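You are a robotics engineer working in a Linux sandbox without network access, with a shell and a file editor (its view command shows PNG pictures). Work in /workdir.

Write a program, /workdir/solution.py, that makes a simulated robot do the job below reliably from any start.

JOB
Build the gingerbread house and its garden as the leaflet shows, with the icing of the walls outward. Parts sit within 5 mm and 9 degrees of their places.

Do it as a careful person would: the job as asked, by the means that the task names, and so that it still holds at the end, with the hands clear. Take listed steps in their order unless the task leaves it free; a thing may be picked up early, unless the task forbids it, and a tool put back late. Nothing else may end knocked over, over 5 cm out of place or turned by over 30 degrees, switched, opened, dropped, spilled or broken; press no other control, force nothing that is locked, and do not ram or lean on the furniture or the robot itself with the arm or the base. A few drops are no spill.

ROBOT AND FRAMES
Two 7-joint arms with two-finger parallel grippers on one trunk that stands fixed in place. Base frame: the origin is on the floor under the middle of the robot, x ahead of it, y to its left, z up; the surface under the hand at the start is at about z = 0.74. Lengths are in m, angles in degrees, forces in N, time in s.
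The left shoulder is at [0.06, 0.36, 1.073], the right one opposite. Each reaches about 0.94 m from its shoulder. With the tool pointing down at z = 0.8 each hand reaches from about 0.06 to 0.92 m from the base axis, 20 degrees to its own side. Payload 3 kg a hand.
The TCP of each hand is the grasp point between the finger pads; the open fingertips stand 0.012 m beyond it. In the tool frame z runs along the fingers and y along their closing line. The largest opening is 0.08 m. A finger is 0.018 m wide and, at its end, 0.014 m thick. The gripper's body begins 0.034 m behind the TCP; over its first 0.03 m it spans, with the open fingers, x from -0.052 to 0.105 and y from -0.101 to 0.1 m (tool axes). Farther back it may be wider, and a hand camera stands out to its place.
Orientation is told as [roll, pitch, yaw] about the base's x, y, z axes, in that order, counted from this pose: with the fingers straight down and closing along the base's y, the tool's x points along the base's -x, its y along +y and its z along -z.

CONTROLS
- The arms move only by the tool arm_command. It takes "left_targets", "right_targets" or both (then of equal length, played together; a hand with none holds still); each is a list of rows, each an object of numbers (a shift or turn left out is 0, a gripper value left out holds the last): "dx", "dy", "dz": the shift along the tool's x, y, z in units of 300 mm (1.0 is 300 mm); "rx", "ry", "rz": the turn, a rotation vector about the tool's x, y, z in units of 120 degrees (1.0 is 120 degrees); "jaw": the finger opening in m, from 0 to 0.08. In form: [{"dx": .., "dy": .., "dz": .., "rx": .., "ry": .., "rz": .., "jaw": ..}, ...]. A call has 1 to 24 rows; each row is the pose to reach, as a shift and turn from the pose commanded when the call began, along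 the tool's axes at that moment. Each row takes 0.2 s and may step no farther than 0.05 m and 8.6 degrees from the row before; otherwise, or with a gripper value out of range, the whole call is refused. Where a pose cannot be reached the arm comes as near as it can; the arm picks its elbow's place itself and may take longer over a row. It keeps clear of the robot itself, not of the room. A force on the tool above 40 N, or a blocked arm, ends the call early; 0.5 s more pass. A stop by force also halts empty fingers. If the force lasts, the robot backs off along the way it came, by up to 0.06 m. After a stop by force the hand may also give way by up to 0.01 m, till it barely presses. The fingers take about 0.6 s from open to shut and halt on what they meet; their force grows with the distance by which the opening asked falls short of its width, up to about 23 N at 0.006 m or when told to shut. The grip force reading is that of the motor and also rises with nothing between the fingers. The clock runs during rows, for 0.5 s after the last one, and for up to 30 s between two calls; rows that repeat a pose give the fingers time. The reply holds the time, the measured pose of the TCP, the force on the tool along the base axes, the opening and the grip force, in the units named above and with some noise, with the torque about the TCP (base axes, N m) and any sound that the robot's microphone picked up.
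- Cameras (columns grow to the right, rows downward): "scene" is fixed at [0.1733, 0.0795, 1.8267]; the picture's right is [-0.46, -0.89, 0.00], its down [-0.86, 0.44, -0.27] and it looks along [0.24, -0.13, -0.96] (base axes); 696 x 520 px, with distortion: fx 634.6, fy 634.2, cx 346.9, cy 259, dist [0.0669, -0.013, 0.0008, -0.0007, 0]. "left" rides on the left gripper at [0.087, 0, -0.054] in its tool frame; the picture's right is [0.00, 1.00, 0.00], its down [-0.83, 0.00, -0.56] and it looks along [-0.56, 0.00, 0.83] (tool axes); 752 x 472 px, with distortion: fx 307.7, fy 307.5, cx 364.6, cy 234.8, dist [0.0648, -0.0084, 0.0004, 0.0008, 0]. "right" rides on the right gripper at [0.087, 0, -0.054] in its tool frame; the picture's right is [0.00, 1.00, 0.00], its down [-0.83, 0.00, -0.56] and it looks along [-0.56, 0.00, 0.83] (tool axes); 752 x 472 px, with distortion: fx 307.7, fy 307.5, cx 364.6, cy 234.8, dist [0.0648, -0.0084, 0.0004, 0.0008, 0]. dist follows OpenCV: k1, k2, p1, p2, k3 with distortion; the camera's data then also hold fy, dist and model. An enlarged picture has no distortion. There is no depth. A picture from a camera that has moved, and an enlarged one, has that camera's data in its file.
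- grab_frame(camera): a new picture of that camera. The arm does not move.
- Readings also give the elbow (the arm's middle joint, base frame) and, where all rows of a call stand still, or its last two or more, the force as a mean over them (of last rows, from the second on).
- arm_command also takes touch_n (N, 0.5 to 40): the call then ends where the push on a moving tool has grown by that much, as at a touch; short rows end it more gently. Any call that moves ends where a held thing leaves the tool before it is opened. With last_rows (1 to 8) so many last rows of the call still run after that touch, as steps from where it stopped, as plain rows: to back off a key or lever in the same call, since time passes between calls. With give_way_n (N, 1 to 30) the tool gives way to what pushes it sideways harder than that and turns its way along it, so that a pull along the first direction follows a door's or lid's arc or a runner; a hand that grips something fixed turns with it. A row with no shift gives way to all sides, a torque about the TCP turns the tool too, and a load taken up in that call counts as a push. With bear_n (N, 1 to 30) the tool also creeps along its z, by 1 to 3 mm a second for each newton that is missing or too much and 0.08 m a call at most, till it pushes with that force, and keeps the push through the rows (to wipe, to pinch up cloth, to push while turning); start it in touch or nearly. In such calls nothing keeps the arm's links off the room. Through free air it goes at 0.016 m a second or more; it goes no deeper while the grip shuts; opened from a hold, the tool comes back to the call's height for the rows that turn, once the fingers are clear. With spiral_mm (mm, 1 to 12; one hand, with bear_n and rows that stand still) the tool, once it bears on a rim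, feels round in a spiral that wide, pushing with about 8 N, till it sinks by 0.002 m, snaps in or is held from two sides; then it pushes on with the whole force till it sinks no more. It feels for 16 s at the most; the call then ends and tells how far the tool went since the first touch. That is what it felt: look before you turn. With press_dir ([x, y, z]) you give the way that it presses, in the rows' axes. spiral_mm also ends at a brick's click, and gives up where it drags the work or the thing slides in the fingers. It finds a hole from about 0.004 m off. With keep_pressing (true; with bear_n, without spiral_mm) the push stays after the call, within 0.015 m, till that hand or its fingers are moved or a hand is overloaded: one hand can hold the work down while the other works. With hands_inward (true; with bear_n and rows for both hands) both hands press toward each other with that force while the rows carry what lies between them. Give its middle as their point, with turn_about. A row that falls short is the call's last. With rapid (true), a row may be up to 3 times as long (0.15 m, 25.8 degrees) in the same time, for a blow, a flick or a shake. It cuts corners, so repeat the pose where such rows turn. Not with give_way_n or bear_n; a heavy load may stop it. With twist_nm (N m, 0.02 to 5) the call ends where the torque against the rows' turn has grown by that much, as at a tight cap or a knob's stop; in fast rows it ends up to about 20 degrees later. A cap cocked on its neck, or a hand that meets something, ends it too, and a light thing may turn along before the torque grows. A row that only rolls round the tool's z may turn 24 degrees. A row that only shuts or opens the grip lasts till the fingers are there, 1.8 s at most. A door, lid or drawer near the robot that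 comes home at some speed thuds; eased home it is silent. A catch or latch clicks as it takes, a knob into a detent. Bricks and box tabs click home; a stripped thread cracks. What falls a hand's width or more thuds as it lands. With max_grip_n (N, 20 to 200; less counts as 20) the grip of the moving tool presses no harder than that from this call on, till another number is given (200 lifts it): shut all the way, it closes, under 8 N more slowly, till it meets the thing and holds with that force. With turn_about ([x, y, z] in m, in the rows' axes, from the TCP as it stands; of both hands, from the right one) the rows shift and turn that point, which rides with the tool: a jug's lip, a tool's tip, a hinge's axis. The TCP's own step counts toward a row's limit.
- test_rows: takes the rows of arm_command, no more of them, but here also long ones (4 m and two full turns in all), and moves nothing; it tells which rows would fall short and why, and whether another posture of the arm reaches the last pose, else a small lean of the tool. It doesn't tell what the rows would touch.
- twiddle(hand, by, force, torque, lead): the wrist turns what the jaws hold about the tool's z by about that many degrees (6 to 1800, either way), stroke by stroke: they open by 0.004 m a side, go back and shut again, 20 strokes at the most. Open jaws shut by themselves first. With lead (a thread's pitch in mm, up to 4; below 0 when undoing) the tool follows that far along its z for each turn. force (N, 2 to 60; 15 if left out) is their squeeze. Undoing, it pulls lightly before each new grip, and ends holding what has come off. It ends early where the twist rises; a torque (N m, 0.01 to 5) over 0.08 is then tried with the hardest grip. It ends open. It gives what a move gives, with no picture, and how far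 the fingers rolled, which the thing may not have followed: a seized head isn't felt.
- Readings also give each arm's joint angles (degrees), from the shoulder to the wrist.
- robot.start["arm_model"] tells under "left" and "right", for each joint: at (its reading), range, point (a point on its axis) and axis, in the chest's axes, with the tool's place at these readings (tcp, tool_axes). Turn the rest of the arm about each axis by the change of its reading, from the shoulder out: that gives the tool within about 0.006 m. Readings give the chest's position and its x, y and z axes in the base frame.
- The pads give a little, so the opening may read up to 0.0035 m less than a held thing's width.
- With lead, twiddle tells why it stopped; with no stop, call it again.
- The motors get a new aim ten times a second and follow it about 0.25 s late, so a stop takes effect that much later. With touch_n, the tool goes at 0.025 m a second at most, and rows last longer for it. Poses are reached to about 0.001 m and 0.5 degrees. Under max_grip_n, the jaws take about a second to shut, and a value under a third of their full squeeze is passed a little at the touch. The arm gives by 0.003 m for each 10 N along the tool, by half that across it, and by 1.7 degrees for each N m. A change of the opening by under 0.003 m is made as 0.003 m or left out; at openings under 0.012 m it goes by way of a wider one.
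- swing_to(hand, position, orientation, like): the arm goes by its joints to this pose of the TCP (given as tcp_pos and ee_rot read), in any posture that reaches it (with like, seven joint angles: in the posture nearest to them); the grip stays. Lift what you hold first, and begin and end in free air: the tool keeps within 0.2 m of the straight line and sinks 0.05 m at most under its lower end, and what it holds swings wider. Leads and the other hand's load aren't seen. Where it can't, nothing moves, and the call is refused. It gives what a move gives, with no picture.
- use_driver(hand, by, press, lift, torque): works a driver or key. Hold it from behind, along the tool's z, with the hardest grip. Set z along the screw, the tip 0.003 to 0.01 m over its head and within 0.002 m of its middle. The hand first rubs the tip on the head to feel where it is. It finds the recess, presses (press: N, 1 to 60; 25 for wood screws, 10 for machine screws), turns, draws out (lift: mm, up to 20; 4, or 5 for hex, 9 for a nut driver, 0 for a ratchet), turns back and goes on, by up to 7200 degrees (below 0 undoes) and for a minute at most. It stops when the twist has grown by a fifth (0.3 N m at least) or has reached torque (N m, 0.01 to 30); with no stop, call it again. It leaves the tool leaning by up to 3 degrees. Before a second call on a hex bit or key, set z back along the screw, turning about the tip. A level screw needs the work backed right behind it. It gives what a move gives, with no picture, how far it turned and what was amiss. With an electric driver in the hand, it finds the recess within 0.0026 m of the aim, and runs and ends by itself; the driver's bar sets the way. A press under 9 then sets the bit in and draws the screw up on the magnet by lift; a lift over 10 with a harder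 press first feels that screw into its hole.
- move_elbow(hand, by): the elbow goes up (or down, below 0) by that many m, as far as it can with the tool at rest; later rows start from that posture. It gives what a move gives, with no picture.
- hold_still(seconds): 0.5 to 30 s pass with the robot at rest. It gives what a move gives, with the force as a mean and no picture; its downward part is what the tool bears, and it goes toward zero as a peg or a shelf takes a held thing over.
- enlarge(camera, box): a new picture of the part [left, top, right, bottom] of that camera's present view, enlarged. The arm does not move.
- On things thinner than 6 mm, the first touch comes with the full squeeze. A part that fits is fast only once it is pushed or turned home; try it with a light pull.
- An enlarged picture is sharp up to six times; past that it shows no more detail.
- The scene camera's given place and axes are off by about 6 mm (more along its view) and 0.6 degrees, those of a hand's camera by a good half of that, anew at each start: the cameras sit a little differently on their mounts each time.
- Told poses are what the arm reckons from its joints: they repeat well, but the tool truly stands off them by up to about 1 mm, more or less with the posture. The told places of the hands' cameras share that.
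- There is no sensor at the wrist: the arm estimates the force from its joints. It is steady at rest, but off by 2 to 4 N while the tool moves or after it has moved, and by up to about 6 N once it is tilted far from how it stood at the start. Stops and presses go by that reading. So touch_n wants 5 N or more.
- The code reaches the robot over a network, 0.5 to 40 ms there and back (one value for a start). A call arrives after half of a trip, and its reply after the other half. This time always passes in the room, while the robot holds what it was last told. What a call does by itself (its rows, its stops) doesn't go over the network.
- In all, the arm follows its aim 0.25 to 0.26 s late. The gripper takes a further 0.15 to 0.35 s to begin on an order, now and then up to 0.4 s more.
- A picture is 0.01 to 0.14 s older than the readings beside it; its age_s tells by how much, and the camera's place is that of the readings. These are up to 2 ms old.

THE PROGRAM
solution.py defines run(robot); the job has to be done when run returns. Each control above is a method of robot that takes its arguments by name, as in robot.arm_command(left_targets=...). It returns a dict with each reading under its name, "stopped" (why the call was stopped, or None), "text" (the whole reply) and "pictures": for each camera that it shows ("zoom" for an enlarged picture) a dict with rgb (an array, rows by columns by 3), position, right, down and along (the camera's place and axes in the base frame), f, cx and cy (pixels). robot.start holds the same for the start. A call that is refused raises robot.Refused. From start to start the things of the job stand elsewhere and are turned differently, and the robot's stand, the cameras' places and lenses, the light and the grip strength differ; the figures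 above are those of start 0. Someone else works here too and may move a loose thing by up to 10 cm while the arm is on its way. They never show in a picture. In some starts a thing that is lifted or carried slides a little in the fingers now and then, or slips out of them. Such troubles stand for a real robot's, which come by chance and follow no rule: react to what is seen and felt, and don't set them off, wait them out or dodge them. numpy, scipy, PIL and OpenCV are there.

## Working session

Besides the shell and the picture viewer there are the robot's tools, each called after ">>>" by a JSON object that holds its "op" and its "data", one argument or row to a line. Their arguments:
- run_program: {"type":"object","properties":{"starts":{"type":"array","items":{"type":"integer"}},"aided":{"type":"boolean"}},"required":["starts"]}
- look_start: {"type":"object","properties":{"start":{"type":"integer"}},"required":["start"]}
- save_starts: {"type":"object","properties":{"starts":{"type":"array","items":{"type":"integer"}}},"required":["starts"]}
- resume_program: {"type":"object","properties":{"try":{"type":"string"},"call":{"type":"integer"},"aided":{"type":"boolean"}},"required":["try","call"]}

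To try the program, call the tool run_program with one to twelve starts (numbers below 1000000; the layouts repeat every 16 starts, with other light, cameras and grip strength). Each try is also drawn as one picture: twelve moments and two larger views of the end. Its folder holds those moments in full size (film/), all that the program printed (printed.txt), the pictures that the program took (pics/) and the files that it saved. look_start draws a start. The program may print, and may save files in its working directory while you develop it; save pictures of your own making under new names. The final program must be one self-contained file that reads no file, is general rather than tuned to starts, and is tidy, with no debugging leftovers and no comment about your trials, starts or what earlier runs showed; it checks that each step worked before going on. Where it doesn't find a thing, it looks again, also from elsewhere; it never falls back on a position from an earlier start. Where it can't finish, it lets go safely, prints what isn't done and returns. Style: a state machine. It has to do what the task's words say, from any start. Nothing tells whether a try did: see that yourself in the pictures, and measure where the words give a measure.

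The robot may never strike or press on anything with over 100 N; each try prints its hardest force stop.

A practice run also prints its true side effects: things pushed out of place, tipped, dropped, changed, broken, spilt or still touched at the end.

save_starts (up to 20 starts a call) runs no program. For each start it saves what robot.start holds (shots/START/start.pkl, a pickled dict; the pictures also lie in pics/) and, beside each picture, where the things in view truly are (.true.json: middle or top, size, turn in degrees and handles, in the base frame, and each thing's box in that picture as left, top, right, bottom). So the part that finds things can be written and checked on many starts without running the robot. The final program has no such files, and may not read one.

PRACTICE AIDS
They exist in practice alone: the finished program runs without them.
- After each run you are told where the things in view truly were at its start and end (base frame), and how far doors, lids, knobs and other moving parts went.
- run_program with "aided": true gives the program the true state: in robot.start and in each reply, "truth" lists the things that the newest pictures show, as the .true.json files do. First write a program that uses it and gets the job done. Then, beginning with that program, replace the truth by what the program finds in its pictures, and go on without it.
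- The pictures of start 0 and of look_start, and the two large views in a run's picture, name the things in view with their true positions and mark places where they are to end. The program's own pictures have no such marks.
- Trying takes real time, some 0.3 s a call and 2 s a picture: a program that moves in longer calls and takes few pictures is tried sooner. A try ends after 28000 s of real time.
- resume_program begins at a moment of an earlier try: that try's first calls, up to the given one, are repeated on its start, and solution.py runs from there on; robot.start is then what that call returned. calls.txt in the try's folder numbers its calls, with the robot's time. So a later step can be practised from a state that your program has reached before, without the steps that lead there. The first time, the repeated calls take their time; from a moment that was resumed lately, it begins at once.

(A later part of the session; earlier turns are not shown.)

```bash
cd /workdir && awk '/^11 CHOOSE/{f=1} /^12 CHOOSE/{f=0} f' runs/047_start124/log.txt | grep -v "follow\|anchor\|rival\|ALIGN\|has_turned" | awk '!/refit/ || (n++%7==0)' | cut -c1-165 | head -60
```

```text
11 CHOOSE call 419 clock 761
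11 STUDY call 419 clock 761
   #359 refine LOLLIPOP v[424, 427] q=0.92/0.87 s132 d=[ -0.4  -0.8  -0.9  -7.    0.4 179.8]
11 PLAN call 427 clock 774
   lollipop right cost 6.1 w 29.3 hold [ -0.  -11.7   1.    0.   60.  -90. ] gap 7 tool [ 714.9 -321.6  775.2    0.   -30.3   94.4]
11 PICK call 427 clock 774
   #360 approach LOLLIPOP v[431] q=1.00/1.00 s69 d=[ 0.2  0.   0.9 -0.1 -0.  -0. ]
   opening 27.6 squeeze 8 width 29.3
11 CARRY call 435 clock 789
   cost 2.4 gap 7 drop 0 height 46 tool [ 556.   101.4  805.     0.    60.  -175.6]
11 MEASURE call 441 clock 804
   #371 refit LOLLIPOP v[453, 448, 444] q=0.68/0.76 s76 d=[ 0.1  2.1  0.1  7.  -1.3 -1.3]
   held [ 0.1  2.1  0.1  7.  -1.3 -1.3]
11 SEAT call 459 clock 824
   STOP 461 arm_command row 7 (right hand): the force on the tool changed by as much as was asked; the commanded pose now lies on the row's line, as far along as the
   STOP 462 arm_command row 13 (right hand): the force on the tool changed by as much as was asked; the commanded pose now lies on the row's line, as far along as th
   SETBACK the part was held up 10 mm over its place
11 RECOVER call 462 clock 831
11 CARRY call 463 clock 832
   cost 1.9 gap 7 drop 0 height 46 tool [ 554.2  101.   806.6   -2.3   53.  -176.2]
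11 MEASURE call 466 clock 836
   #401 refit LOLLIPOP v[476, 472, 469] q=0.63/0.58 s84 d=[-0.8 -0.6  3.7 -4.1 -7.5  3.1]
   held [-0.8  0.6  3.1 -0.1 -6.6  1.5]
11 SEAT call 482 clock 852
   STOP 484 arm_command row 8 (right hand): the force on the tool changed by as much as was asked; the commanded pose now lies on the row's line, as far along as the
   STOP 485 arm_command row 7 (right hand): the force on the tool changed by as much as was asked; the commanded pose now lies on the row's line, as far along as the
   SETBACK the part was held up 13 mm over its place
11 RECOVER call 485 clock 858
11 CARRY call 486 clock 859
   cost 2.2 gap 7 drop 0 height 46 tool [555.4 101.1 801.9 -12.9  59.4 171.7]
11 MEASURE call 489 clock 862
   #431 refit LOLLIPOP v[500, 496, 492] q=0.66/0.60 s85 d=[ 1.   0.7  1.   1.8  0.5 -0.8]
   held [ 0.   1.4  4.1  1.8 -6.   0.8]
11 SEAT call 506 clock 880
   STOP 508 arm_command row 7 (right hand): the force on the tool changed by as much as was asked; the commanded pose now lies on the row's line, as far along as the
   STOP 509 arm_command row 8 (right hand): the force on the tool changed by as much as was asked; the commanded pose now lies on the row's line, as far along as the
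   SETBACK the part was held up 14 mm over its place
11 RECOVER call 509 clock 886
11 CARRY call 510 clock 887
   cost 2.2 gap 7 drop 0 height 46 tool [554.5 101.8 801.3 -11.3  57.7 174. ]
11 MEASURE call 513 clock 890
   #460 refit LOLLIPOP v[524, 520, 516] q=0.68/0.61 s91 d=[ 0.  -0.2  0.2 -3.2 -1.   0.4]
   held [ 0.   1.1  4.3 -1.4 -7.   1. ]
11 SEAT call 530 clock 908
   STOP 532 arm_command row 8 (right hand): the force on the tool changed by as much as was asked; the commanded pose now lies on the row's line, as far along as the
   STOP 533 arm_command row 9 (right hand): the force on the tool changed by as much as was asked; the commanded pose now lies on the row's line, as far along as the
   SETBACK the part was held up 12 mm over its place
11 RECOVER call 533 clock 914
11 CARRY call 534 clock 916
   cost 2.3 gap 7 drop 0 height 46 tool [554.9 102.  800.4 -14.5  60.6 170.8]
11 MEASURE call 537 clock 919
   #488 refit LOLLIPOP v[547, 543, 540] q=0.68/0.60 s109 d=[ 0.4  1.   1.2 -2.2 -2.7  0.5]
   held [ 0.3  2.1  5.5 -3.6 -9.7  1.4]
11 SEAT call 553 clock 937
   STOP 555 arm_command row 7 (right hand): the force on the tool changed by as much as was asked; the commanded pose now lies on the row's line, as far along as the
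   STOP 556 arm_command row 8 (right hand): the force on the tool changed by as much as was asked; the commanded pose now lies on the row's line, as far along as the
   SETBACK the part was held up 12 mm over its place
11 RECOVER call 556 clock 942
11 CARRY call 557 clock 944
   cost 1.9 gap 7 drop 0.8 height 32 tool [ 653.2 -316.3  776.2    1.2  -26.3  -10.4]
```

```bash
cd /workdir/dev && cat callpics.py | head -20; python callpics.py 047_start126 86 95 103 107
```

```text
"""callpics.py RUN call call ... : the raw pictures taken at (or just after) those calls"""
from show import *
d=glob.glob(f'/workdir/runs/*{sys.argv[1]}')[-1]
calls=[l.split() for l in open(d+'/calls.txt') if l[0].isdigit()]
ns=[int(l[0]) for l in calls if l[3] in('grab_frame','enlarge')]
fs=sorted((g for g in glob.glob(d+'/pics/*.png') if '/000_' not in g),key=lambda g:int(os.path.basename(g).split('_')[0]))
ims=[]
for a in sys.argv[2:]:
    k=int(np.searchsorted(ns,int(a))); im=cv2.resize(cv2.imread(fs[k]),(500,314)); cv2.putText(im,str(ns[k])+os.path.basename(fs[k]),(4,16),0,.55,(0,255,255),2); ims.append(im)
while len(ims)%3: ims.append(0*ims[0])
cv2.imwrite('/workdir/pics/a.png',np.vstack([np.hstack(ims[i:i+3]) for i in range(0,len(ims),3)]))
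```

View /workdir/pics/a.png

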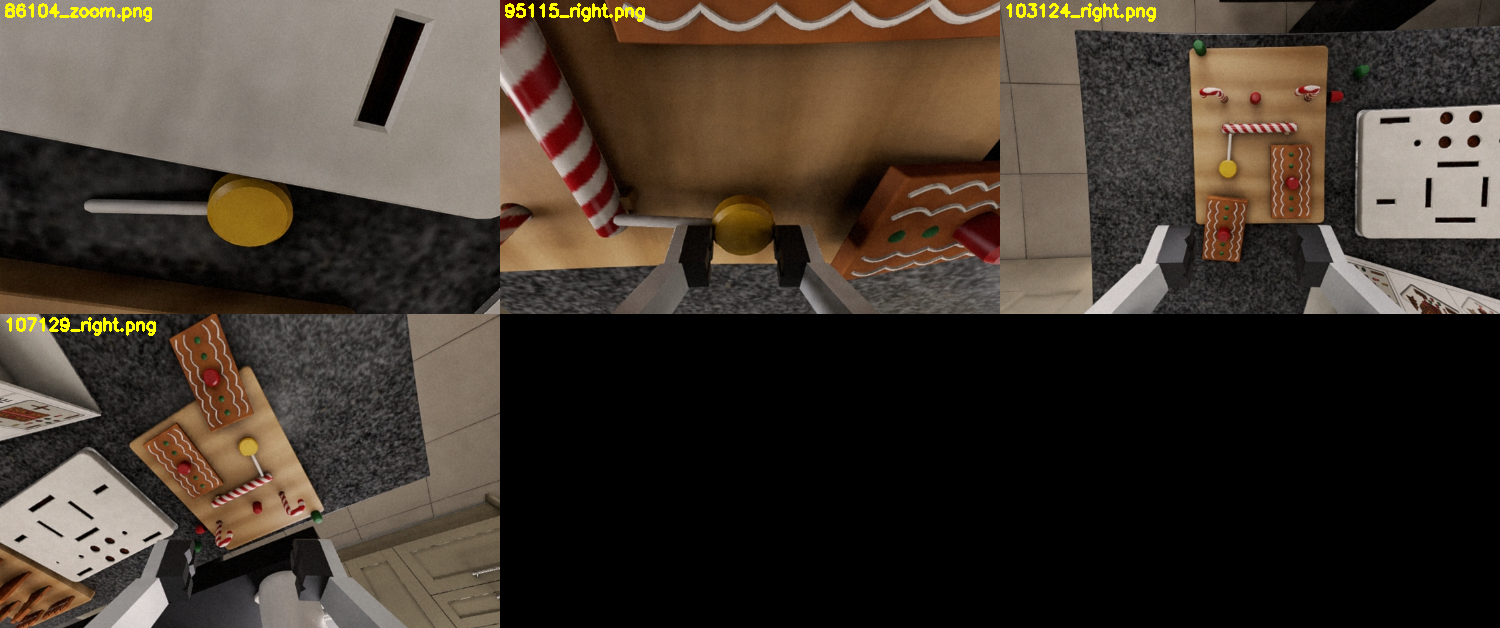

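```bash
cd /workdir && awk '/^8 CHOOSE/{f=1} /^9 CHOOSE/{f=0} f' runs/047_start125/log.txt | grep -v "follow\|anchor\|rival\|ALIGN\|has_turned\|fit_part\|CHOOSE\|RECOVER\|STUDY\|PLAN\|PICK c\|cpu" | awk '!/refit/ || (n++%7==0)' | cut -c1-165 | sed -n 6,70p
```

```text
   SETBACK the left arm was stopped: stopped (left hand): the held thing left the tool; the commanded pose is now the measured one
8 SEARCH call 347 clock 598
   #302 refine LOWER_TREE v[350, 353, 356] q=0.79/0.82 s286 d=[   0.     0.2    0.     0.     1.9 -179.3]
   #303 refine LOWER_TREE v[360, 364] q=0.73/0.70 s203 d=[ 0.4  0.2 -0.5 -0.2 -0.2  0.1]
   lower tree half left cost 9.6 w 26.31016371482538 hold [ -0.  -12.3  60.6   0.   87.1 -90. ] gap 7 tool [596.1 351.9 773.7  -0.1  -3.  128.5]
   NOTE chance 
   NOTE detour(lower tree half)
   #304 approach LOWER_TREE v[372] q=0.77/0.77 s105 d=[-0.3 -0.4  0.1 -0.3  0.   0.1]
   SETBACK the fingers closed to 14 mm
   #305 refine LOWER_TREE v[384, 388] q=0.21/0.19 s52 d=[-0.2  0.1 -2.4  0.1 -0.3  0. ]
   #306 refine LOWER_TREE v[384, 388] q=0.84/0.83 s194 d=[-0.3 -0.2 -0.1  0.1 -0.  -0.3]
   lower tree half left cost 11.9 w 26.31016371482538 hold [ -0.  -12.3  60.6   0.   87.1 -90. ] gap 7 tool [587.2 364.2 774.   -0.2  -2.8 128.7]
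   NOTE chance 
   NOTE detour(lower tree half)
   #307 approach LOWER_TREE v[396] q=0.69/0.69 s94 d=[ 0.4  0.4  0.3  0.3 -0.2  0.1]
   SETBACK the fingers closed to 14 mm
   #308 refine LOWER_TREE v[407, 411] q=0.83/0.88 s179 d=[   6.8   -0.3   -7.4    8.8   -0.3 -179.6]
   #309 refine LOWER_TREE v[407, 411] q=0.83/0.88 s179 d=[ 20.5  -0.2  -9.9 -35.    0.2 176.4]
   lower tree half left cost 8.3 w 26.31016371482538 hold [ -0.  -12.3  60.6   0.   87.1 -90. ] gap 7 tool [576.1 373.9 773.9  -0.1  -2.7 106.2]
   NOTE chance 
   NOTE detour(lower tree half)
   #310 approach LOWER_TREE v[418] q=0.72/0.72 s94 d=[-0.3 -0.5  0.3 -0.3  0.1 -0. ]
   SETBACK the fingers closed to 14 mm
   #311 refine LOWER_TREE v[429, 432] q=0.71/0.69 s194 d=[ -2.9  -1.9  -5.2   3.9  -1.  179.9]
   #312 refine LOWER_TREE v[429, 432] q=0.71/0.69 s194 d=[  0.6   0.1 -15.1  -1.5  -0.3 179.8]
   lower tree half left cost 10.7 w 26.31016371482538 hold [ -0.  -12.3  60.6   0.   87.1 -90. ] gap 7 tool [572.3 388.6 774.    0.   -2.5 107.1]
   NOTE chance 
   NOTE detour(lower tree half)
   #313 approach LOWER_TREE v[438] q=0.67/0.67 s92 d=[-0.1  0.6  0.5  0.4 -0.1  0. ]
   SETBACK the fingers closed to 14 mm
   #314 refine LOWER_TREE v[449, 452] q=0.16/0.12 s45 d=[  -0.6   -0.1   -2.7   -1.8    0.6 -179.9]
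   #315 refine LOWER_TREE v[449, 452] q=0.79/0.77 s213 d=[  -0.1   -0.4   -0.2    0.1   -0.9 -180. ]
   lower tree half left cost 5.2 w 28 hold [  0.   11.  -11.5 -90.   90.    0. ] gap 7 tool [546.  471.5 772.2  -0.    0.4 108. ]
   NOTE detour(lower tree half)
   #316 approach LOWER_TREE v[458] q=0.78/0.78 s118 d=[ 0.3  0.7  0.5  0.3 -0.3  0.1]
   opening 26.2 squeeze 8 width 28
8 CARRY call 462 clock 837
   cost 1.5 gap 7 drop 0.8 height 12 tool [ 533.2 -161.8  772.5    0.    -0.   178.4]
8 SEAT call 469 clock 855
8 RELEASE call 471 clock 858
   #321 refine LOWER_TREE v[479, 483] q=0.86/0.87 s241 d=[-0.1  0.4 -0.2  0.1 -0.6  0.1]
   lower tree half right cost 8.4 w 28 hold [  0.    9.5 -11.5 -90.  -90.    0. ] gap 7 tool [ 532.9 -161.9  771.5    0.1    0.1   -2.2]
   NOTE relay
   #322 approach LOWER_TREE v[488] q=0.92/0.92 s124 d=[-0.1 -0.3 -0.5 -0.4  0.  -0.2]
   opening 26.4 squeeze 9 width 28
8 HAND_OVER call 492 clock 899
   STOP 493 arm_command row 4 (right hand): the held thing left the tool; the commanded pose is now the measured one [array([ 0.8, -1. ,  0.1]), array([ 0.3,  0.4, -
   SETBACK the right hand was held up
8 SEARCH call 497 clock 906
   #326 refine LOLLIPOP v[500, 504, 508] q=0.94/0.88 s169 d=[ 0.8  0.5 -0.8 -0.1  7.5  0. ]
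   #327 refine RED_GUMDROP v[500, 504, 508] q=0.93/0.97 s70 d=[ 0.7 -1.  -0.1 -0.  -0.1 10.2]
   #328 refine RED_GUMDROP v[500, 504, 508] q=0.86/0.93 s50 d=[ 0.7 -0.7  0.1 -0.  -0.   7.6]
   #329 refine GREEN_GUMDROP v[500, 504, 508] q=0.98/1.00 s102 d=[ 0.3 -0.3 -0.  -0.  -0.  -2.1]
   #330 refine GREEN_GUMDROP v[500, 504, 508] q=0.82/0.99 s65 d=[ 0.1  0.  -0.1  0.  -0.  21.4]
   #331 refine GREEN_GUMDROP v[500, 504, 508] q=0.82/0.99 s65 d=[  9.3  -0.7  10.4  63.5 -74.9 -61.7]
   #335 refine LOWER_TREE v[500, 504, 508] q=0.72/0.70 s298 d=[   0.2    0.1    0.1    0.    -0.9 -179.1]
   #336 refine LOWER_TREE v[511, 515] q=0.80/0.77 s215 d=[ 0.2 -0.  -0.3  0.2 -0.1  0.4]
   lower tree half right cost 7.4 w 26.31016371482538 hold [ -0.  -12.3  60.6   0.   87.1 -90. ] gap 7 tool [ 589.3 -162.3  774.    -0.3   -3.   177.2]
   NOTE chance 
   NOTE detour(lower tree half)
   #337 approach LOWER_TREE v[519] q=0.81/0.81 s112 d=[-0.3  0.2  0.3  0.1  0.  -0. ]
   SETBACK the fingers closed to 15 mm
   #338 refine LOWER_TREE v[530, 534] q=0.39/0.59 s103 d=[-0.5  6.6 -1.7 -3.   1.6 -0.2]
   #339 refine LOWER_TREE v[530, 534] q=0.84/0.85 s228 d=[-0.  -0.1 -0.  -0.1  0.  -0.1]
   lower tree half right cost 7.9 w 62.000000062 hold [ -0.  -11.8   2.6   0.   73.4 -90. ] gap 7 tool [ 521.7 -159.2  773.8   -0.1  -16.7  178.2]
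```

```bash
cd /workdir; cp -r dev/src dev/src_bak14 2>/dev/null; ls dev; wc dev/src/*.py; cat dev/src/70_job.py
```

```text
ba0.py
ba1.py
build.py
cal009.pkl
cal4.npy
callpics.py
corr4r.npy
d0.txt
d0b.txt
d0c.txt
d1.txt
d1b.txt
d1c.txt
debug.py
drop.py
e0.txt
e1.py
e1.txt
e2.py
e3.py
e4.py
ed.py
ends.py
ex1.py
ex2.py
k1.pkl
k1.py
k2.py
kin.out
kin.py
kin.txt
lib0.py
lol.py
m1.py
m2.py
m3.py
mk.py
mont.py
nom
nom0.txt
nom1.txt
off.py
p1.py
p2.py
p3.py
p4.py
p5.py
p6.py
placed.py
refined.pkl
rend.py
s0.py
show.py
sim.py
slips.py
snap
sol.py
sol_old.py
src
src_bak10
src_bak11
src_bak12
src_bak13
src_bak14
src_bak4
src_bak5
src_bak6
src_bak7
src_bak8
src_bak9
sum.py
t1.py
t10.py
t11.py
t12.py
t13.py
t14.py
t15.py
t16.py
t17.py
t18.py
t19.py
t2.py
t20.py
t21.py
t22.py
t23.py
t24.py
t25.py
t26.py
t27.py
t28.py
t29.py
t3.py
t30.py
t31.py
t32.py
t33.py
t34.py
t35.py
t36.py
t4.py
t40.py
t41.py
t42.py
t43.py
t44.py
t45.py
t46.py
t47.py
t48.py
t49.py
t5.py
t50.py
t6.py
t60.py
t61.py
t62.py
t63.py
t64.py
t7.py
t70.py
t71.py
t8.py
t80.py
t9.py
u.py
w27.py
x.py
x80.py
x81.py
x82.py
x_close.py
x_drag.py
x_drop.py
x_fold.py
x_lolly.py
x_state.py
    92    362   2737 dev/src/10_geometry.py
   195   1303   9879 dev/src/20_shapes.py
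   334   2392  18330 dev/src/30_vision.py
   113    826   7111 dev/src/35_search.py
   240   1988  14712 dev/src/40_parts.py
   223   1282  10917 dev/src/50_arm.py
   350   2416  19858 dev/src/60_plan.py
   557   3972  33084 dev/src/65_world.py
   487   2757  25560 dev/src/70_job.py
  2591  17298 142188 total


# ------------------------------------------------------------------------------------------ job

State = Enum("State", "SURVEY NEXT CHOOSE SEARCH STUDY PLAN DRAG PICK HAND_OVER CARRY ALIGN MEASURE SEAT RELEASE "
                      "VERIFY INSPECT RECOVER LET_GO PARK DONE")


class Job:
    """The state machine.  Each state is a method that returns the next state or raises a Setback."""

    PATIENCE = 12
    SLIP_TURNS = (-32, -17, 17, 32)

    def __init__(self, robot):
        self.world = World(Rig(robot))
        self.strategy = Strategy(self.world)
        self.surveyed, self.inspections = False, 0
        # The present step: the part that it needs, and the part that is being moved for it.
        self.step, self.setbacks, self.searches, self.redone = None, 0, 0, 0
        self.needed = self.part = self.last_seen = None
        # The present move: its plan, where the part came from, and how it is being set down.
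        self.route = self.origin = self.arm = self.wide = None
        self.stance = self.seat_pose = self.height = self.failed = None
        self.way, self.drift, self.failures, self.seatings, self.measures, self.short = UP, np.eye(4), 0, 0, 0, 0.0
        self.hold_doubted = self.witnessed = self.base_checked = False

    def run(self):
        state = State.SURVEY
        while state is not State.DONE:
            try:
                state = getattr(self, state.name.lower())()
            except Setback as setback:
                print(f"{self.step.kind.name if self.step else 'table'}, {state.name.lower()}: {setback}")
                self.setbacks, self.failed = self.setbacks + 1, state
                following = State.RECOVER if self.setbacks < self.PATIENCE + 3 else State.LET_GO
                state = {State.LET_GO: State.PARK, State.PARK: State.DONE}.get(state, following)
        for step in self.steps_left():
            print(f"Not done: {step.kind.name}")

    def steps_left(self):
        return [step for step in STEPS if not any(part.step is step for part in self.world.parts)]

    def candidates(self):
        return [part for part in self.world.unbuilt() if part.kind is self.step.kind]

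    @property
    def strict(self):
        """Whether a part that is only just within its bounds is still worth seating anew."""
        return self.redone < 4 and self.setbacks < 7

    # Finding out what to do.

    def survey(self):
        self.world.survey()
        self.surveyed = True
        return State.NEXT

    def next(self):
        left = self.steps_left()
        self.step, self.last_seen = left[0] if left else None, None
        self.setbacks = self.searches = self.redone = 0
        for arm in self.world.arms:
            arm.mishaps = []
        return State.CHOOSE if left else State.INSPECT

    def choose(self):
        """Of the parts that would do for the step, takes the easiest; but first one that is a hindrance."""
        parts = [part for part in self.candidates() if part.pose is not None]
        if self.setbacks >= self.PATIENCE:
            return State.PARK
        if len(parts) < sum(step.kind is self.step.kind for step in self.steps_left()) and not (parts and self.searches > 3):
            return State.SEARCH
        goal = self.strategy.goal(self.step)

        def effort(part):
            if norm(part.pose[:3, 3] - goal.pose[:3, 3]) < 45:
                return 0
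            plan = self.strategy.direct(part, goal)
            return plan.cost if plan else 99 + part.detours // 3 - part.centre[2] / 100 - part.pose[2, 2]

        self.needed = min(parts, key=effort) if len(parts) > 1 else parts[0]
        self.part = self.strategy.hindrance(self.step, self.needed) or self.needed
        return State.PLAN if self.part.slab is self.world.rack else State.STUDY

    def search(self):
        """Looks for the step's parts, first where one was last seen and then farther and farther from there."""
        world, from_rack = self.world, any(self.step.kind is kind for kind, _ in RACK_PARTS)
        near = self.last_seen if self.last_seen is not None else (world.rack if from_rack else world.board).centre
        places = [slab.centre + (x, 0, 0) for slab in world.slabs for x in (0, 150, -150)]
        places += [world.board.centre + (0, -170, 0), world.rack.centre + (0, 170, 0)]
        places = [near, *sorted(places, key=lambda place: norm((place - near)[:2]) + 150 * (norm((place - near)[:2]) < 70))]
        self.searches += 1
        if self.searches == 2:
            world.recheck()
        world.sweep(places[(self.searches - 1) % len(places)], world.unbuilt())
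        for part in self.candidates():
            if part.pose is None and part.trace is not None:
                world.pry(part)
        if all(part.pose is None for part in self.candidates()):
            raise Setback("not found")
        return State.CHOOSE

    def study(self):
        """Looks closely at the chosen part, to know just how it lies."""
        world, part = self.world, self.part
        if self.setbacks >= self.PATIENCE:
            return State.PARK
        self.last_seen = part.centre
        views = world.study(part)
        found = world.fit_part(part, views)
        if found.quality < 0.7 and not part.slab:
            other = world.discover(part, views, part.centre, part.shape.radius)
            if other and other.quality > max(found.quality + 0.1, 0.55) and norm(offset(part.pose, other.pose)[:3]) > 25:
                part.pose, self.setbacks = other.pose, self.setbacks + 0.5
                return State.STUDY
            found = other if other and other.quality > found.quality + 0.1 else found
        if found.quality > (0.35 if part.slab else 0.55):
            part.pose = found.pose
            world.face(part, views)
            return State.PLAN
        self.setbacks += 0.5
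        if world.recheck():
            return State.CHOOSE
        part.pose, part.slab, self.searches = None, None, 0
        return State.SEARCH

    def plan(self):
        """Plans to bring the part to its place, to set it down in a better way first or to clear what hinders it."""
        part, strategy, due = self.part, self.strategy, self.part is self.needed
        if due and self.world.in_place(part.pose, self.step, self.strict):
            part.slab, part.step = self.world.base, self.step
            return State.NEXT
        goal = strategy.goal(next(step for step in self.steps_left() if step.kind is part.kind))
        self.route = strategy.route(part, goal, None if due else self.needed)
        if self.route:
            drag = self.route.pick.cost + self.setbacks > 11 and part.detours < 3 and strategy.drag(part)
            return State.DRAG if drag and drag.stance.cost < 0 else State.PICK
        if strategy.within_reach(part):
            part.detours += 1
            raise Setback(f"no grip would bring the {part.kind.name} to a free place")
        self.part = strategy.obstacle(part) or part
        return State.DRAG if self.part is part else State.STUDY

    # Moving a part.

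    def approach(self, arm, stance, opening):
        """Brings the hand over the part and looks at it once more.  Returns the tool's pose for it, None if it is gone."""
        world, part = self.world, self.part
        self.arm, self.wide, self.way, self.height, self.last_seen = arm, opening, stance.way, None, part.centre
        arm.mishaps.append(stance.tool)
        arm.grip(opening)
        above = shifted(backed_off(stance.tool, self.way), 35 * self.way)
        joints = arm.chain.follow(stance.joints, above)
        world.bring(arm, above, stance.joints if joints is None else joints)
        view = arm.look(part.centre, part.shape.radius + 15)
        found = fit(part, [view], world.scene(part), (1, 1, 0.3, 0.3, 0.3, 1), (4, 2.5, 1.5), frame(part.centre))
        if found.quality < 0.4 and view.fill(part, world.scene(part))[1] > 0.25:
            self.setbacks += 1
            return None
        return shifted(stance.tool, (found.quality > 0.4) * (moved(found.pose, part.shape.centre) - part.centre))

    def drag(self):
        """Slides a part that lies too tight for a grip to where there is room, with the shut fingers."""
        world, part, drag = self.world, self.part, self.strategy.drag(self.part)
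        part.detours += 1
        if not drag:
            raise Setback(f"no grip would do for the {part.kind.name}")
        arm, tool = drag.arm, self.approach(drag.arm, drag.stance, 0)
        if tool is None:
            return State.STUDY
        arm.move(backed_off(tool, self.way), 5, touch=10)
        arm.move(tool, 2.5, touch=8)
        if drag.push[2]:
            arm.glide(raised(tool, -9), 0.8, touch=5)
            arm.glide(raised(arm.tool, -0.6), 0.6)
        arm.glide(shifted(arm.tool, drag.shift + 5 * drag.push * (1, 1, 0)), 3, touch=11 if drag.push[2] else 7)
        arm.glide(shifted(arm.tool, -4 * drag.push), 2)
        part.pose, self.setbacks = shifted(part.pose, (arm.tool - tool)[:3, 3] * (1, 1, 0)), self.setbacks + 1
        self.open_and_rise()
        world.sweep(part.centre, world.unbuilt())
        return State.CHOOSE

    def grasp(self, arm, hold):
        """Closes the fingers on the part, which then is the arm's load."""
        part = self.part
        arm.pinch(hold.width)
        if not (arm.gripping() and -5.5 < arm.opening - hold.width < 2.5 and arm.opening > 2):
            raise Setback(f"the fingers closed to {arm.opening:.0f} mm")
        part.shape = part.kind.shape.squashed(hold.tool[:3, 1], min((arm.opening + 0.3 + arm.squeeze / 50) / hold.width, 1))
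        arm.load, arm.held, self.failures, self.seatings, self.drift = part, inverse(hold.tool), 0, 0, np.eye(4)

    def pick(self):
        """Grips the part and lifts it."""
        part, (_, arm, hold, stance, target, relay) = self.part, self.route
        tool = self.approach(arm, stance, hold.width + 2 * stance.gap)
        if tool is None:
            return State.STUDY
        arm.move(backed_off(tool, self.way), 5, touch=10)
        arm.move(tool, 2.5, touch=8)
        self.grasp(arm, hold)
        arm.mishaps.pop()
        self.hold_doubted, self.base_checked = target.depth > 10 and (part.pegged or not part.slab), False
        self.origin = Target(part.pose, part.slab, *((part.kind.depth, RETURN_DROPS) if part.slab else (0, LOOSE_DROPS)))
        way, part.slab = part.pose[:3, 2] if part.slab and part.kind.depth else self.way, None
        arm.move(shifted(arm.tool, way * 25), 4)
        self.way = UP
        return State.HAND_OVER if relay else State.CARRY

    def hand_over(self):
        """Holds the part upright in the air, looks how it sits there, and takes it over from above with the other hand."""
        world, part, giver, (offer, posture, onward) = self.world, self.part, self.arm, self.route.relay
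        taker, wide = onward.arm, onward.hold.width + 2 * onward.pick.gap
        self.check_hold()
        world.park(taker)
        world.bring(giver, offer, posture)
        self.check_hold()
        taker.grip(wide)
        above = raised(onward.pick.tool, 200)
        joints = taker.chain.follow(onward.pick.joints, above)
        if joints is None or not world.planner(taker).visit([(above, joints)]):
            raise Setback("the hands cannot meet")
        self.refit([taker.look(part.centre, part.shape.radius + 40), giver.look()], range(-75, 76, 15))
        slip = giver.tool @ giver.held @ self.route.hold.tool @ inverse(offer)
        near, tool = slip @ raised(onward.pick.tool, 50), slip @ onward.pick.tool
        hand = np.vstack([moved(body.pose, body.shape.skin) for pose in (near, tool) for body in hand_bodies(pose, wide)])
        if distance_to(hand_bodies(giver.tool, giver.opening), hand) < 1.5 or angle(tool[:3, 2], onward.pick.tool[:3, 2]) > 40:
            self.failures += 5
            raise Setback("the part has slipped too far to be taken over")
        try:
            taker.move(near, 15, touch=12)
            taker.move(tool, 2.5, touch=8)
            self.grasp(taker, onward.hold)
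        except Setback:
            taker.grip(wide)
            taker.move(near, 5)
            taker.move(above)
            raise
        slab, pose = world.vacancies(part.kind)[0]
        self.arm, self.route, self.origin = taker, onward, Target(pose, slab, part.kind.depth, RETURN_DROPS)
        giver.load, self.hold_doubted = None, True
        giver.grip(self.wide)
        giver.move(giver.tool @ frame((0, 0, -60)), 5)
        taker.move(raised(taker.tool, 150))
        return State.CARRY

    def check_hold(self):
        if not self.arm.gripping():
            raise Setback("the part slipped out of the fingers")
        self.part.pose = self.drift @ self.arm.tool @ self.arm.held

    def tool_at(self, height, askew=False):
        """Where the tool has to be told to go for the held part to stand at a height over its place."""
        middle = frame(self.seat_pose[:3, 3])
        pose = raised(middle @ frame(rz=askew * self.route.target.turn) @ inverse(middle) @ self.seat_pose, height)
        return inverse(self.drift) @ pose @ inverse(self.arm.held)

    def carry(self):
        """Brings the part over its place, to where it hangs clear of all round it."""
        world, arm, part, target = self.world, self.arm, self.part, self.route.target
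        self.drift, self.measures, self.witnessed = np.eye(4), 0, False
        self.check_hold()
        planner = world.planner(arm)
        self.stance = planner.best_stance(planner.relief.placings(part.kind, inverse(arm.held), self.route.hold.width, target))
        if not self.stance:
            self.failures += 5
            raise Setback("the part cannot be set down with this grip")
        self.seat_pose, self.wide = self.stance.tool @ arm.held, self.route.hold.width + 2 * self.stance.gap
        heights = np.arange(target.depth + 12 + 20 * self.hold_doubted, 150, 4)
        poses = np.array([self.tool_at(height, True) @ arm.held for height in heights])
        self.height = heights[np.argmax(planner.relief.clearance(moved(poses, part.kind.shape.skin)) >= 7)]
        above = self.tool_at(self.height, True)
        arm.mishaps.append(self.stance.tool)
        if norm(offset(arm.tool, above)) < 25:
            arm.move(above, 4, touch=10)
        else:
            joints = arm.chain.follow(self.stance.joints, above)
            world.bring(arm, above, self.stance.joints if joints is None else joints)
        arm.mishaps.pop()
        return State.ALIGN

    # Setting a part down.

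    def look_at_place(self):
        """The view from the hand.  On the base, it tells how far the hand truly stands off its told pose."""
        world, view, before = self.world, self.arm.look(), self.world.base.pose
        if self.route.target.slab is world.base and angle(view.origin - self.route.target.mouth, UP) < 70:
            if world.follow(world.base, [view]):
                self.seat_pose = world.base.pose @ inverse(before) @ self.seat_pose
                self.drift = world.anchor(view, self.seat_pose[:3, 3])
            elif not self.base_checked:
                self.base_checked = not world.recheck()
                raise Setback("the base was not seen in its place")
        return view

    def looks_at_place(self):
        """The same, after the view of the other hand if that still stands by as a witness."""
        views = [self.look_at_place()]
        if self.witnessed:
            place = moved(self.seat_pose, self.part.shape.centre)
            views.insert(0, self.arm.other.look(place, self.part.shape.radius + 55))
            self.world.anchor(views[0], place)
        return views

    def has_turned(self, views, margin):
        """Whether the views show the part to have turned in the fingers, as clearly as the margin asks."""
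        self.check_hold()
        part, tool, scene = self.part, self.drift @ self.arm.tool, self.world.scene(self.part)
        believed = fit(part, views, scene, (0.5, 0.4, 0.5, 0.4, 0.6, 0.4), (2.5, 1.5), tool)
        rival = max((fit(Body(part.shape, tool @ frame(ry=turn) @ self.arm.held), views, scene, (1, 0.3, 1, 0.4, 4, 0.4),
                         (5, 3, 1.5), tool) for turn in self.SLIP_TURNS), key=lambda found: found.quality * found.support)
        return (rival.quality > believed.quality + margin and rival.support > (1 + margin) * believed.support + 20 * margin
                and difference(part.kind.shape, rival.pose, part.pose)[1] > 8)

    def refit(self, views, turns):
        """Finds in the views how the held part sits in the fingers; it may have slid down, or turned by one of the turns."""
        self.check_hold()
        arm, part, scene = self.arm, self.part, self.world.scene(self.part)
        tool = self.drift @ arm.tool
        guesses = [(0, slid(part.kind, part.pose, views, scene)), (0.06, raised(part.pose, -7)), (0.1, raised(part.pose, -14))]
        guesses += [(0.08, tool @ frame(ry=turn) @ arm.held) for turn in turns]
        spread = np.array([2, 0.6, 2, 2.5, 5, 2.5]) * (1 if len(views) > 1 else 0.3)
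        fits = [(fit(Body(part.shape, pose), views, scene, spread, (6, 4, 2.5, 1.5), tool), doubt) for doubt, pose in guesses]
        found = max(fits, key=lambda pair: pair[0].quality - pair[1] * (1 + 20 / (pair[0].support + 1)))[0]
        if found.quality > 0.35:
            arm.held = inverse(tool) @ found.pose

    def align(self):
        """Checks the part against its place, and lowers it to just over the mouth."""
        depth = self.route.target.depth
        self.check_hold()
        if (self.has_turned([self.look_at_place()], 0.2 if self.measures else 0.08) or self.hold_doubted) and self.measures < 2:
            return State.MEASURE
        if self.height < depth + 25:
            return State.SEAT
        self.arm.move(self.tool_at(self.height - 4, True), 3, touch=8)
        self.height = depth + 12
        self.arm.move(self.tool_at(self.height, True), 2.5, touch=7)
        return State.ALIGN

    def measure(self):
        """Finds how the part sits in the fingers, with the other hand's camera looking at it from the side."""
        world, arm, part = self.world, self.arm, self.part
        self.height = max(self.height, self.route.target.depth + 32)
        arm.move(self.tool_at(self.height, True), 5, touch=10)
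        view = self.look_at_place()
        self.check_hold()
        witness = world.planner(arm.other)
        witness.others = np.array([arm.joints, self.stance.joints])
        views = world.examine(part, view, witness)
        self.refit(views, self.SLIP_TURNS)
        self.hold_doubted, self.witnessed, self.measures = False, len(views) > 1, self.measures + 1
        return State.ALIGN

    def seat(self):
        """Lowers the part gently into its place; after two misses, each time a little to another side."""
        arm, target, drop = self.arm, self.route.target, self.stance.drop
        self.seatings += 1
        if self.seatings > 2:
            self.drift = shifted(self.drift, 1.4 * frame(rz=120 * self.seatings)[:3, 0])
        if not target.slab and self.failures:
            arm.glide(self.tool_at(drop), 1.5, 7)
            return State.RELEASE
        if target.turn:
            arm.move(self.tool_at(self.height - 2), 2, touch=10)
        arm.move(self.tool_at(max(target.depth, drop) + 5), 2, touch=7)
        goal = self.tool_at(drop)
        if not arm.glide(goal, 1.5, 7, self.tool_at(max(target.depth, drop) + 3)) and arm.tool[2, 3] > goal[2, 3] + 2:
            arm.glide(goal, 1.0, 9)
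        self.check_hold()
        self.short = arm.tool[2, 3] - goal[2, 3]
        if self.short > np.clip(target.depth - 5.5 - drop, 2.5 if target.slab else 7, 8):
            raise Setback(f"the part was held up {self.short:.0f} mm over its place")
        if target.depth and self.seatings < 4 and self.has_turned(self.looks_at_place(), 0.2):
            raise Setback("the part has turned in the fingers")
        return State.RELEASE

    def open_and_rise(self):
        arm = self.arm
        if arm.load:
            arm.load.shape, arm.load = arm.load.kind.shape, None
        arm.grip(self.wide)
        arm.move(backed_off(arm.tool, self.way), 5)
        arm.move(shifted(arm.tool, 35 * self.way), 10)
        self.way = UP

    def release(self):
        """Lets go.  The lollipop is first leaned on the rim of its wide hole, so that it does not topple across it."""
        arm, part, target = self.arm, self.part, self.route.target
        if part.kind is LOLLY and target.step:
            arm.glide(shifted(arm.tool, 3.3 * unit(np.cross(arm.tool[:3, 1], UP))), 1.2)
        part.pose, part.slab, part.detours = self.seat_pose, target.slab, part.detours + (not target.step)
        self.open_and_rise()
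        if target is self.origin:
            self.last_seen, self.searches = self.world.base.centre, 0
            return State.SEARCH
        return State.VERIFY if target.step else State.CHOOSE

    def verify(self):
        """Checks that the part sits in its place: from the hands as they stand and, in any doubt, from the side."""
        world, part = self.world, self.part
        views = self.looks_at_place()
        part.pose = shifted(self.seat_pose, -self.step.aside * world.base.pose[:3, 0])
        found, bar = world.judge(part, views), 0.6
        if found.quality < bar or self.short > 2 or not world.in_place(found.pose, self.step, True):
            found = world.judge(part, world.examine(part, views[-1]))
            bar = 0.45 if self.short > 2 else 0.2 if part.kind.depth > 10 else 0.38
        if found.quality < bar or not world.in_place(found.pose, self.step, self.strict):
            self.redone += 1
            self.condemn(part, found)
            raise Setback("the part does not sit in its place")
        part.pose, part.step = found.pose, self.step
        return State.NEXT

    def condemn(self, part, found):
        """Takes back the belief that the part is built in."""
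        near = norm(found.pose[:3, 3] - part.pose[:3, 3]) < 12 and part.kind.depth > 10
        part.pose, part.slab, part.step = found.pose if found.quality > 0.4 else None, part.slab if near else None, None

    def inspect(self):
        """Looks over the whole house, and does again what is no longer in its place."""
        world = self.world
        self.inspections += 1
        if self.inspections > 3:
            return State.PARK
        points = np.vstack([part.marks[::8] for part in world.parts])
        views = world.views_of(points, world.scene(), 4, (300,), (30, 50), None)
        if not world.follow(world.base, views) and world.recheck():
            return State.INSPECT
        for view in views:
            world.anchor(view, world.base.centre)
        faults = {}
        for part in world.parts:
            found = world.judge(part, views)
            if found.quality < 0.45 or not world.in_place(found.pose, part.step, False):
                closer = world.examine(part, None)
                found = world.judge(part, closer)
                missing = any(fill < 0.4 and shown > 0.3 for fill, shown in (view.fill(part, world.scene(part))
                                                                             for view in closer))
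                if missing or (found.quality > 0.5 and not world.in_place(found.pose, part.step, False)):
                    faults[part] = found
        for part, found in faults.items():
            print(f"{part.kind.name}: no longer in its place")
            self.condemn(part, found)
        return State.NEXT if self.steps_left() else State.PARK

    # When things go wrong, and at the end.

    def recover(self):
        """After a setback: tries again with the part if it is still held, or puts it back; else begins the step anew."""
        arm = self.arm
        if not self.surveyed:
            return State.SURVEY if self.setbacks < 3 else State.PARK
        if arm and arm.load and arm.gripping():
            if self.height and norm((arm.tool @ arm.held - self.seat_pose)[:2, 3]) < 15:
                arm.move(raised(arm.tool, max(self.tool_at(self.height)[2, 3] - arm.tool[2, 3], 0)), 3)
            self.hold_doubted = True
            self.failures += {State.HAND_OVER: 3, State.CARRY: 2}.get(self.failed, 1)
            if self.failures >= 5 or (self.setbacks >= self.PATIENCE and self.route.target.step):
                arm.mishaps.append(self.route.pick.tool)
                self.check_hold()
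                self.origin = self.strategy.refuge(arm, self.route.hold.width, self.origin, self.route.target is self.origin)
                self.route, self.failures, self.seatings = self.route._replace(target=self.origin, relay=None), 0, 0
            return State.HAND_OVER if self.route.relay else State.CARRY
        if arm and arm.load:
            self.part.pose, self.last_seen, self.searches = None, arm.tool[:3, 3], 0
            self.open_and_rise()
            return State.SEARCH
        if arm and arm.tool[2, 3] < self.world.table + 160:
            self.open_and_rise()
        return State.CHOOSE if self.step else State.INSPECT

    def let_go(self):
        """Lowers what is still held until it touches something, and leaves it there."""
        if self.arm and self.arm.load:
            self.arm.glide(raised(self.arm.tool, self.world.table + 15 - self.arm.tool[2, 3]), 3, touch=6)
            self.open_and_rise()
        return State.PARK

    def park(self):
        for arm in self.world.arms:
            self.world.park(arm)
        return State.DONE


def run(robot):
    Job(robot).run()
```

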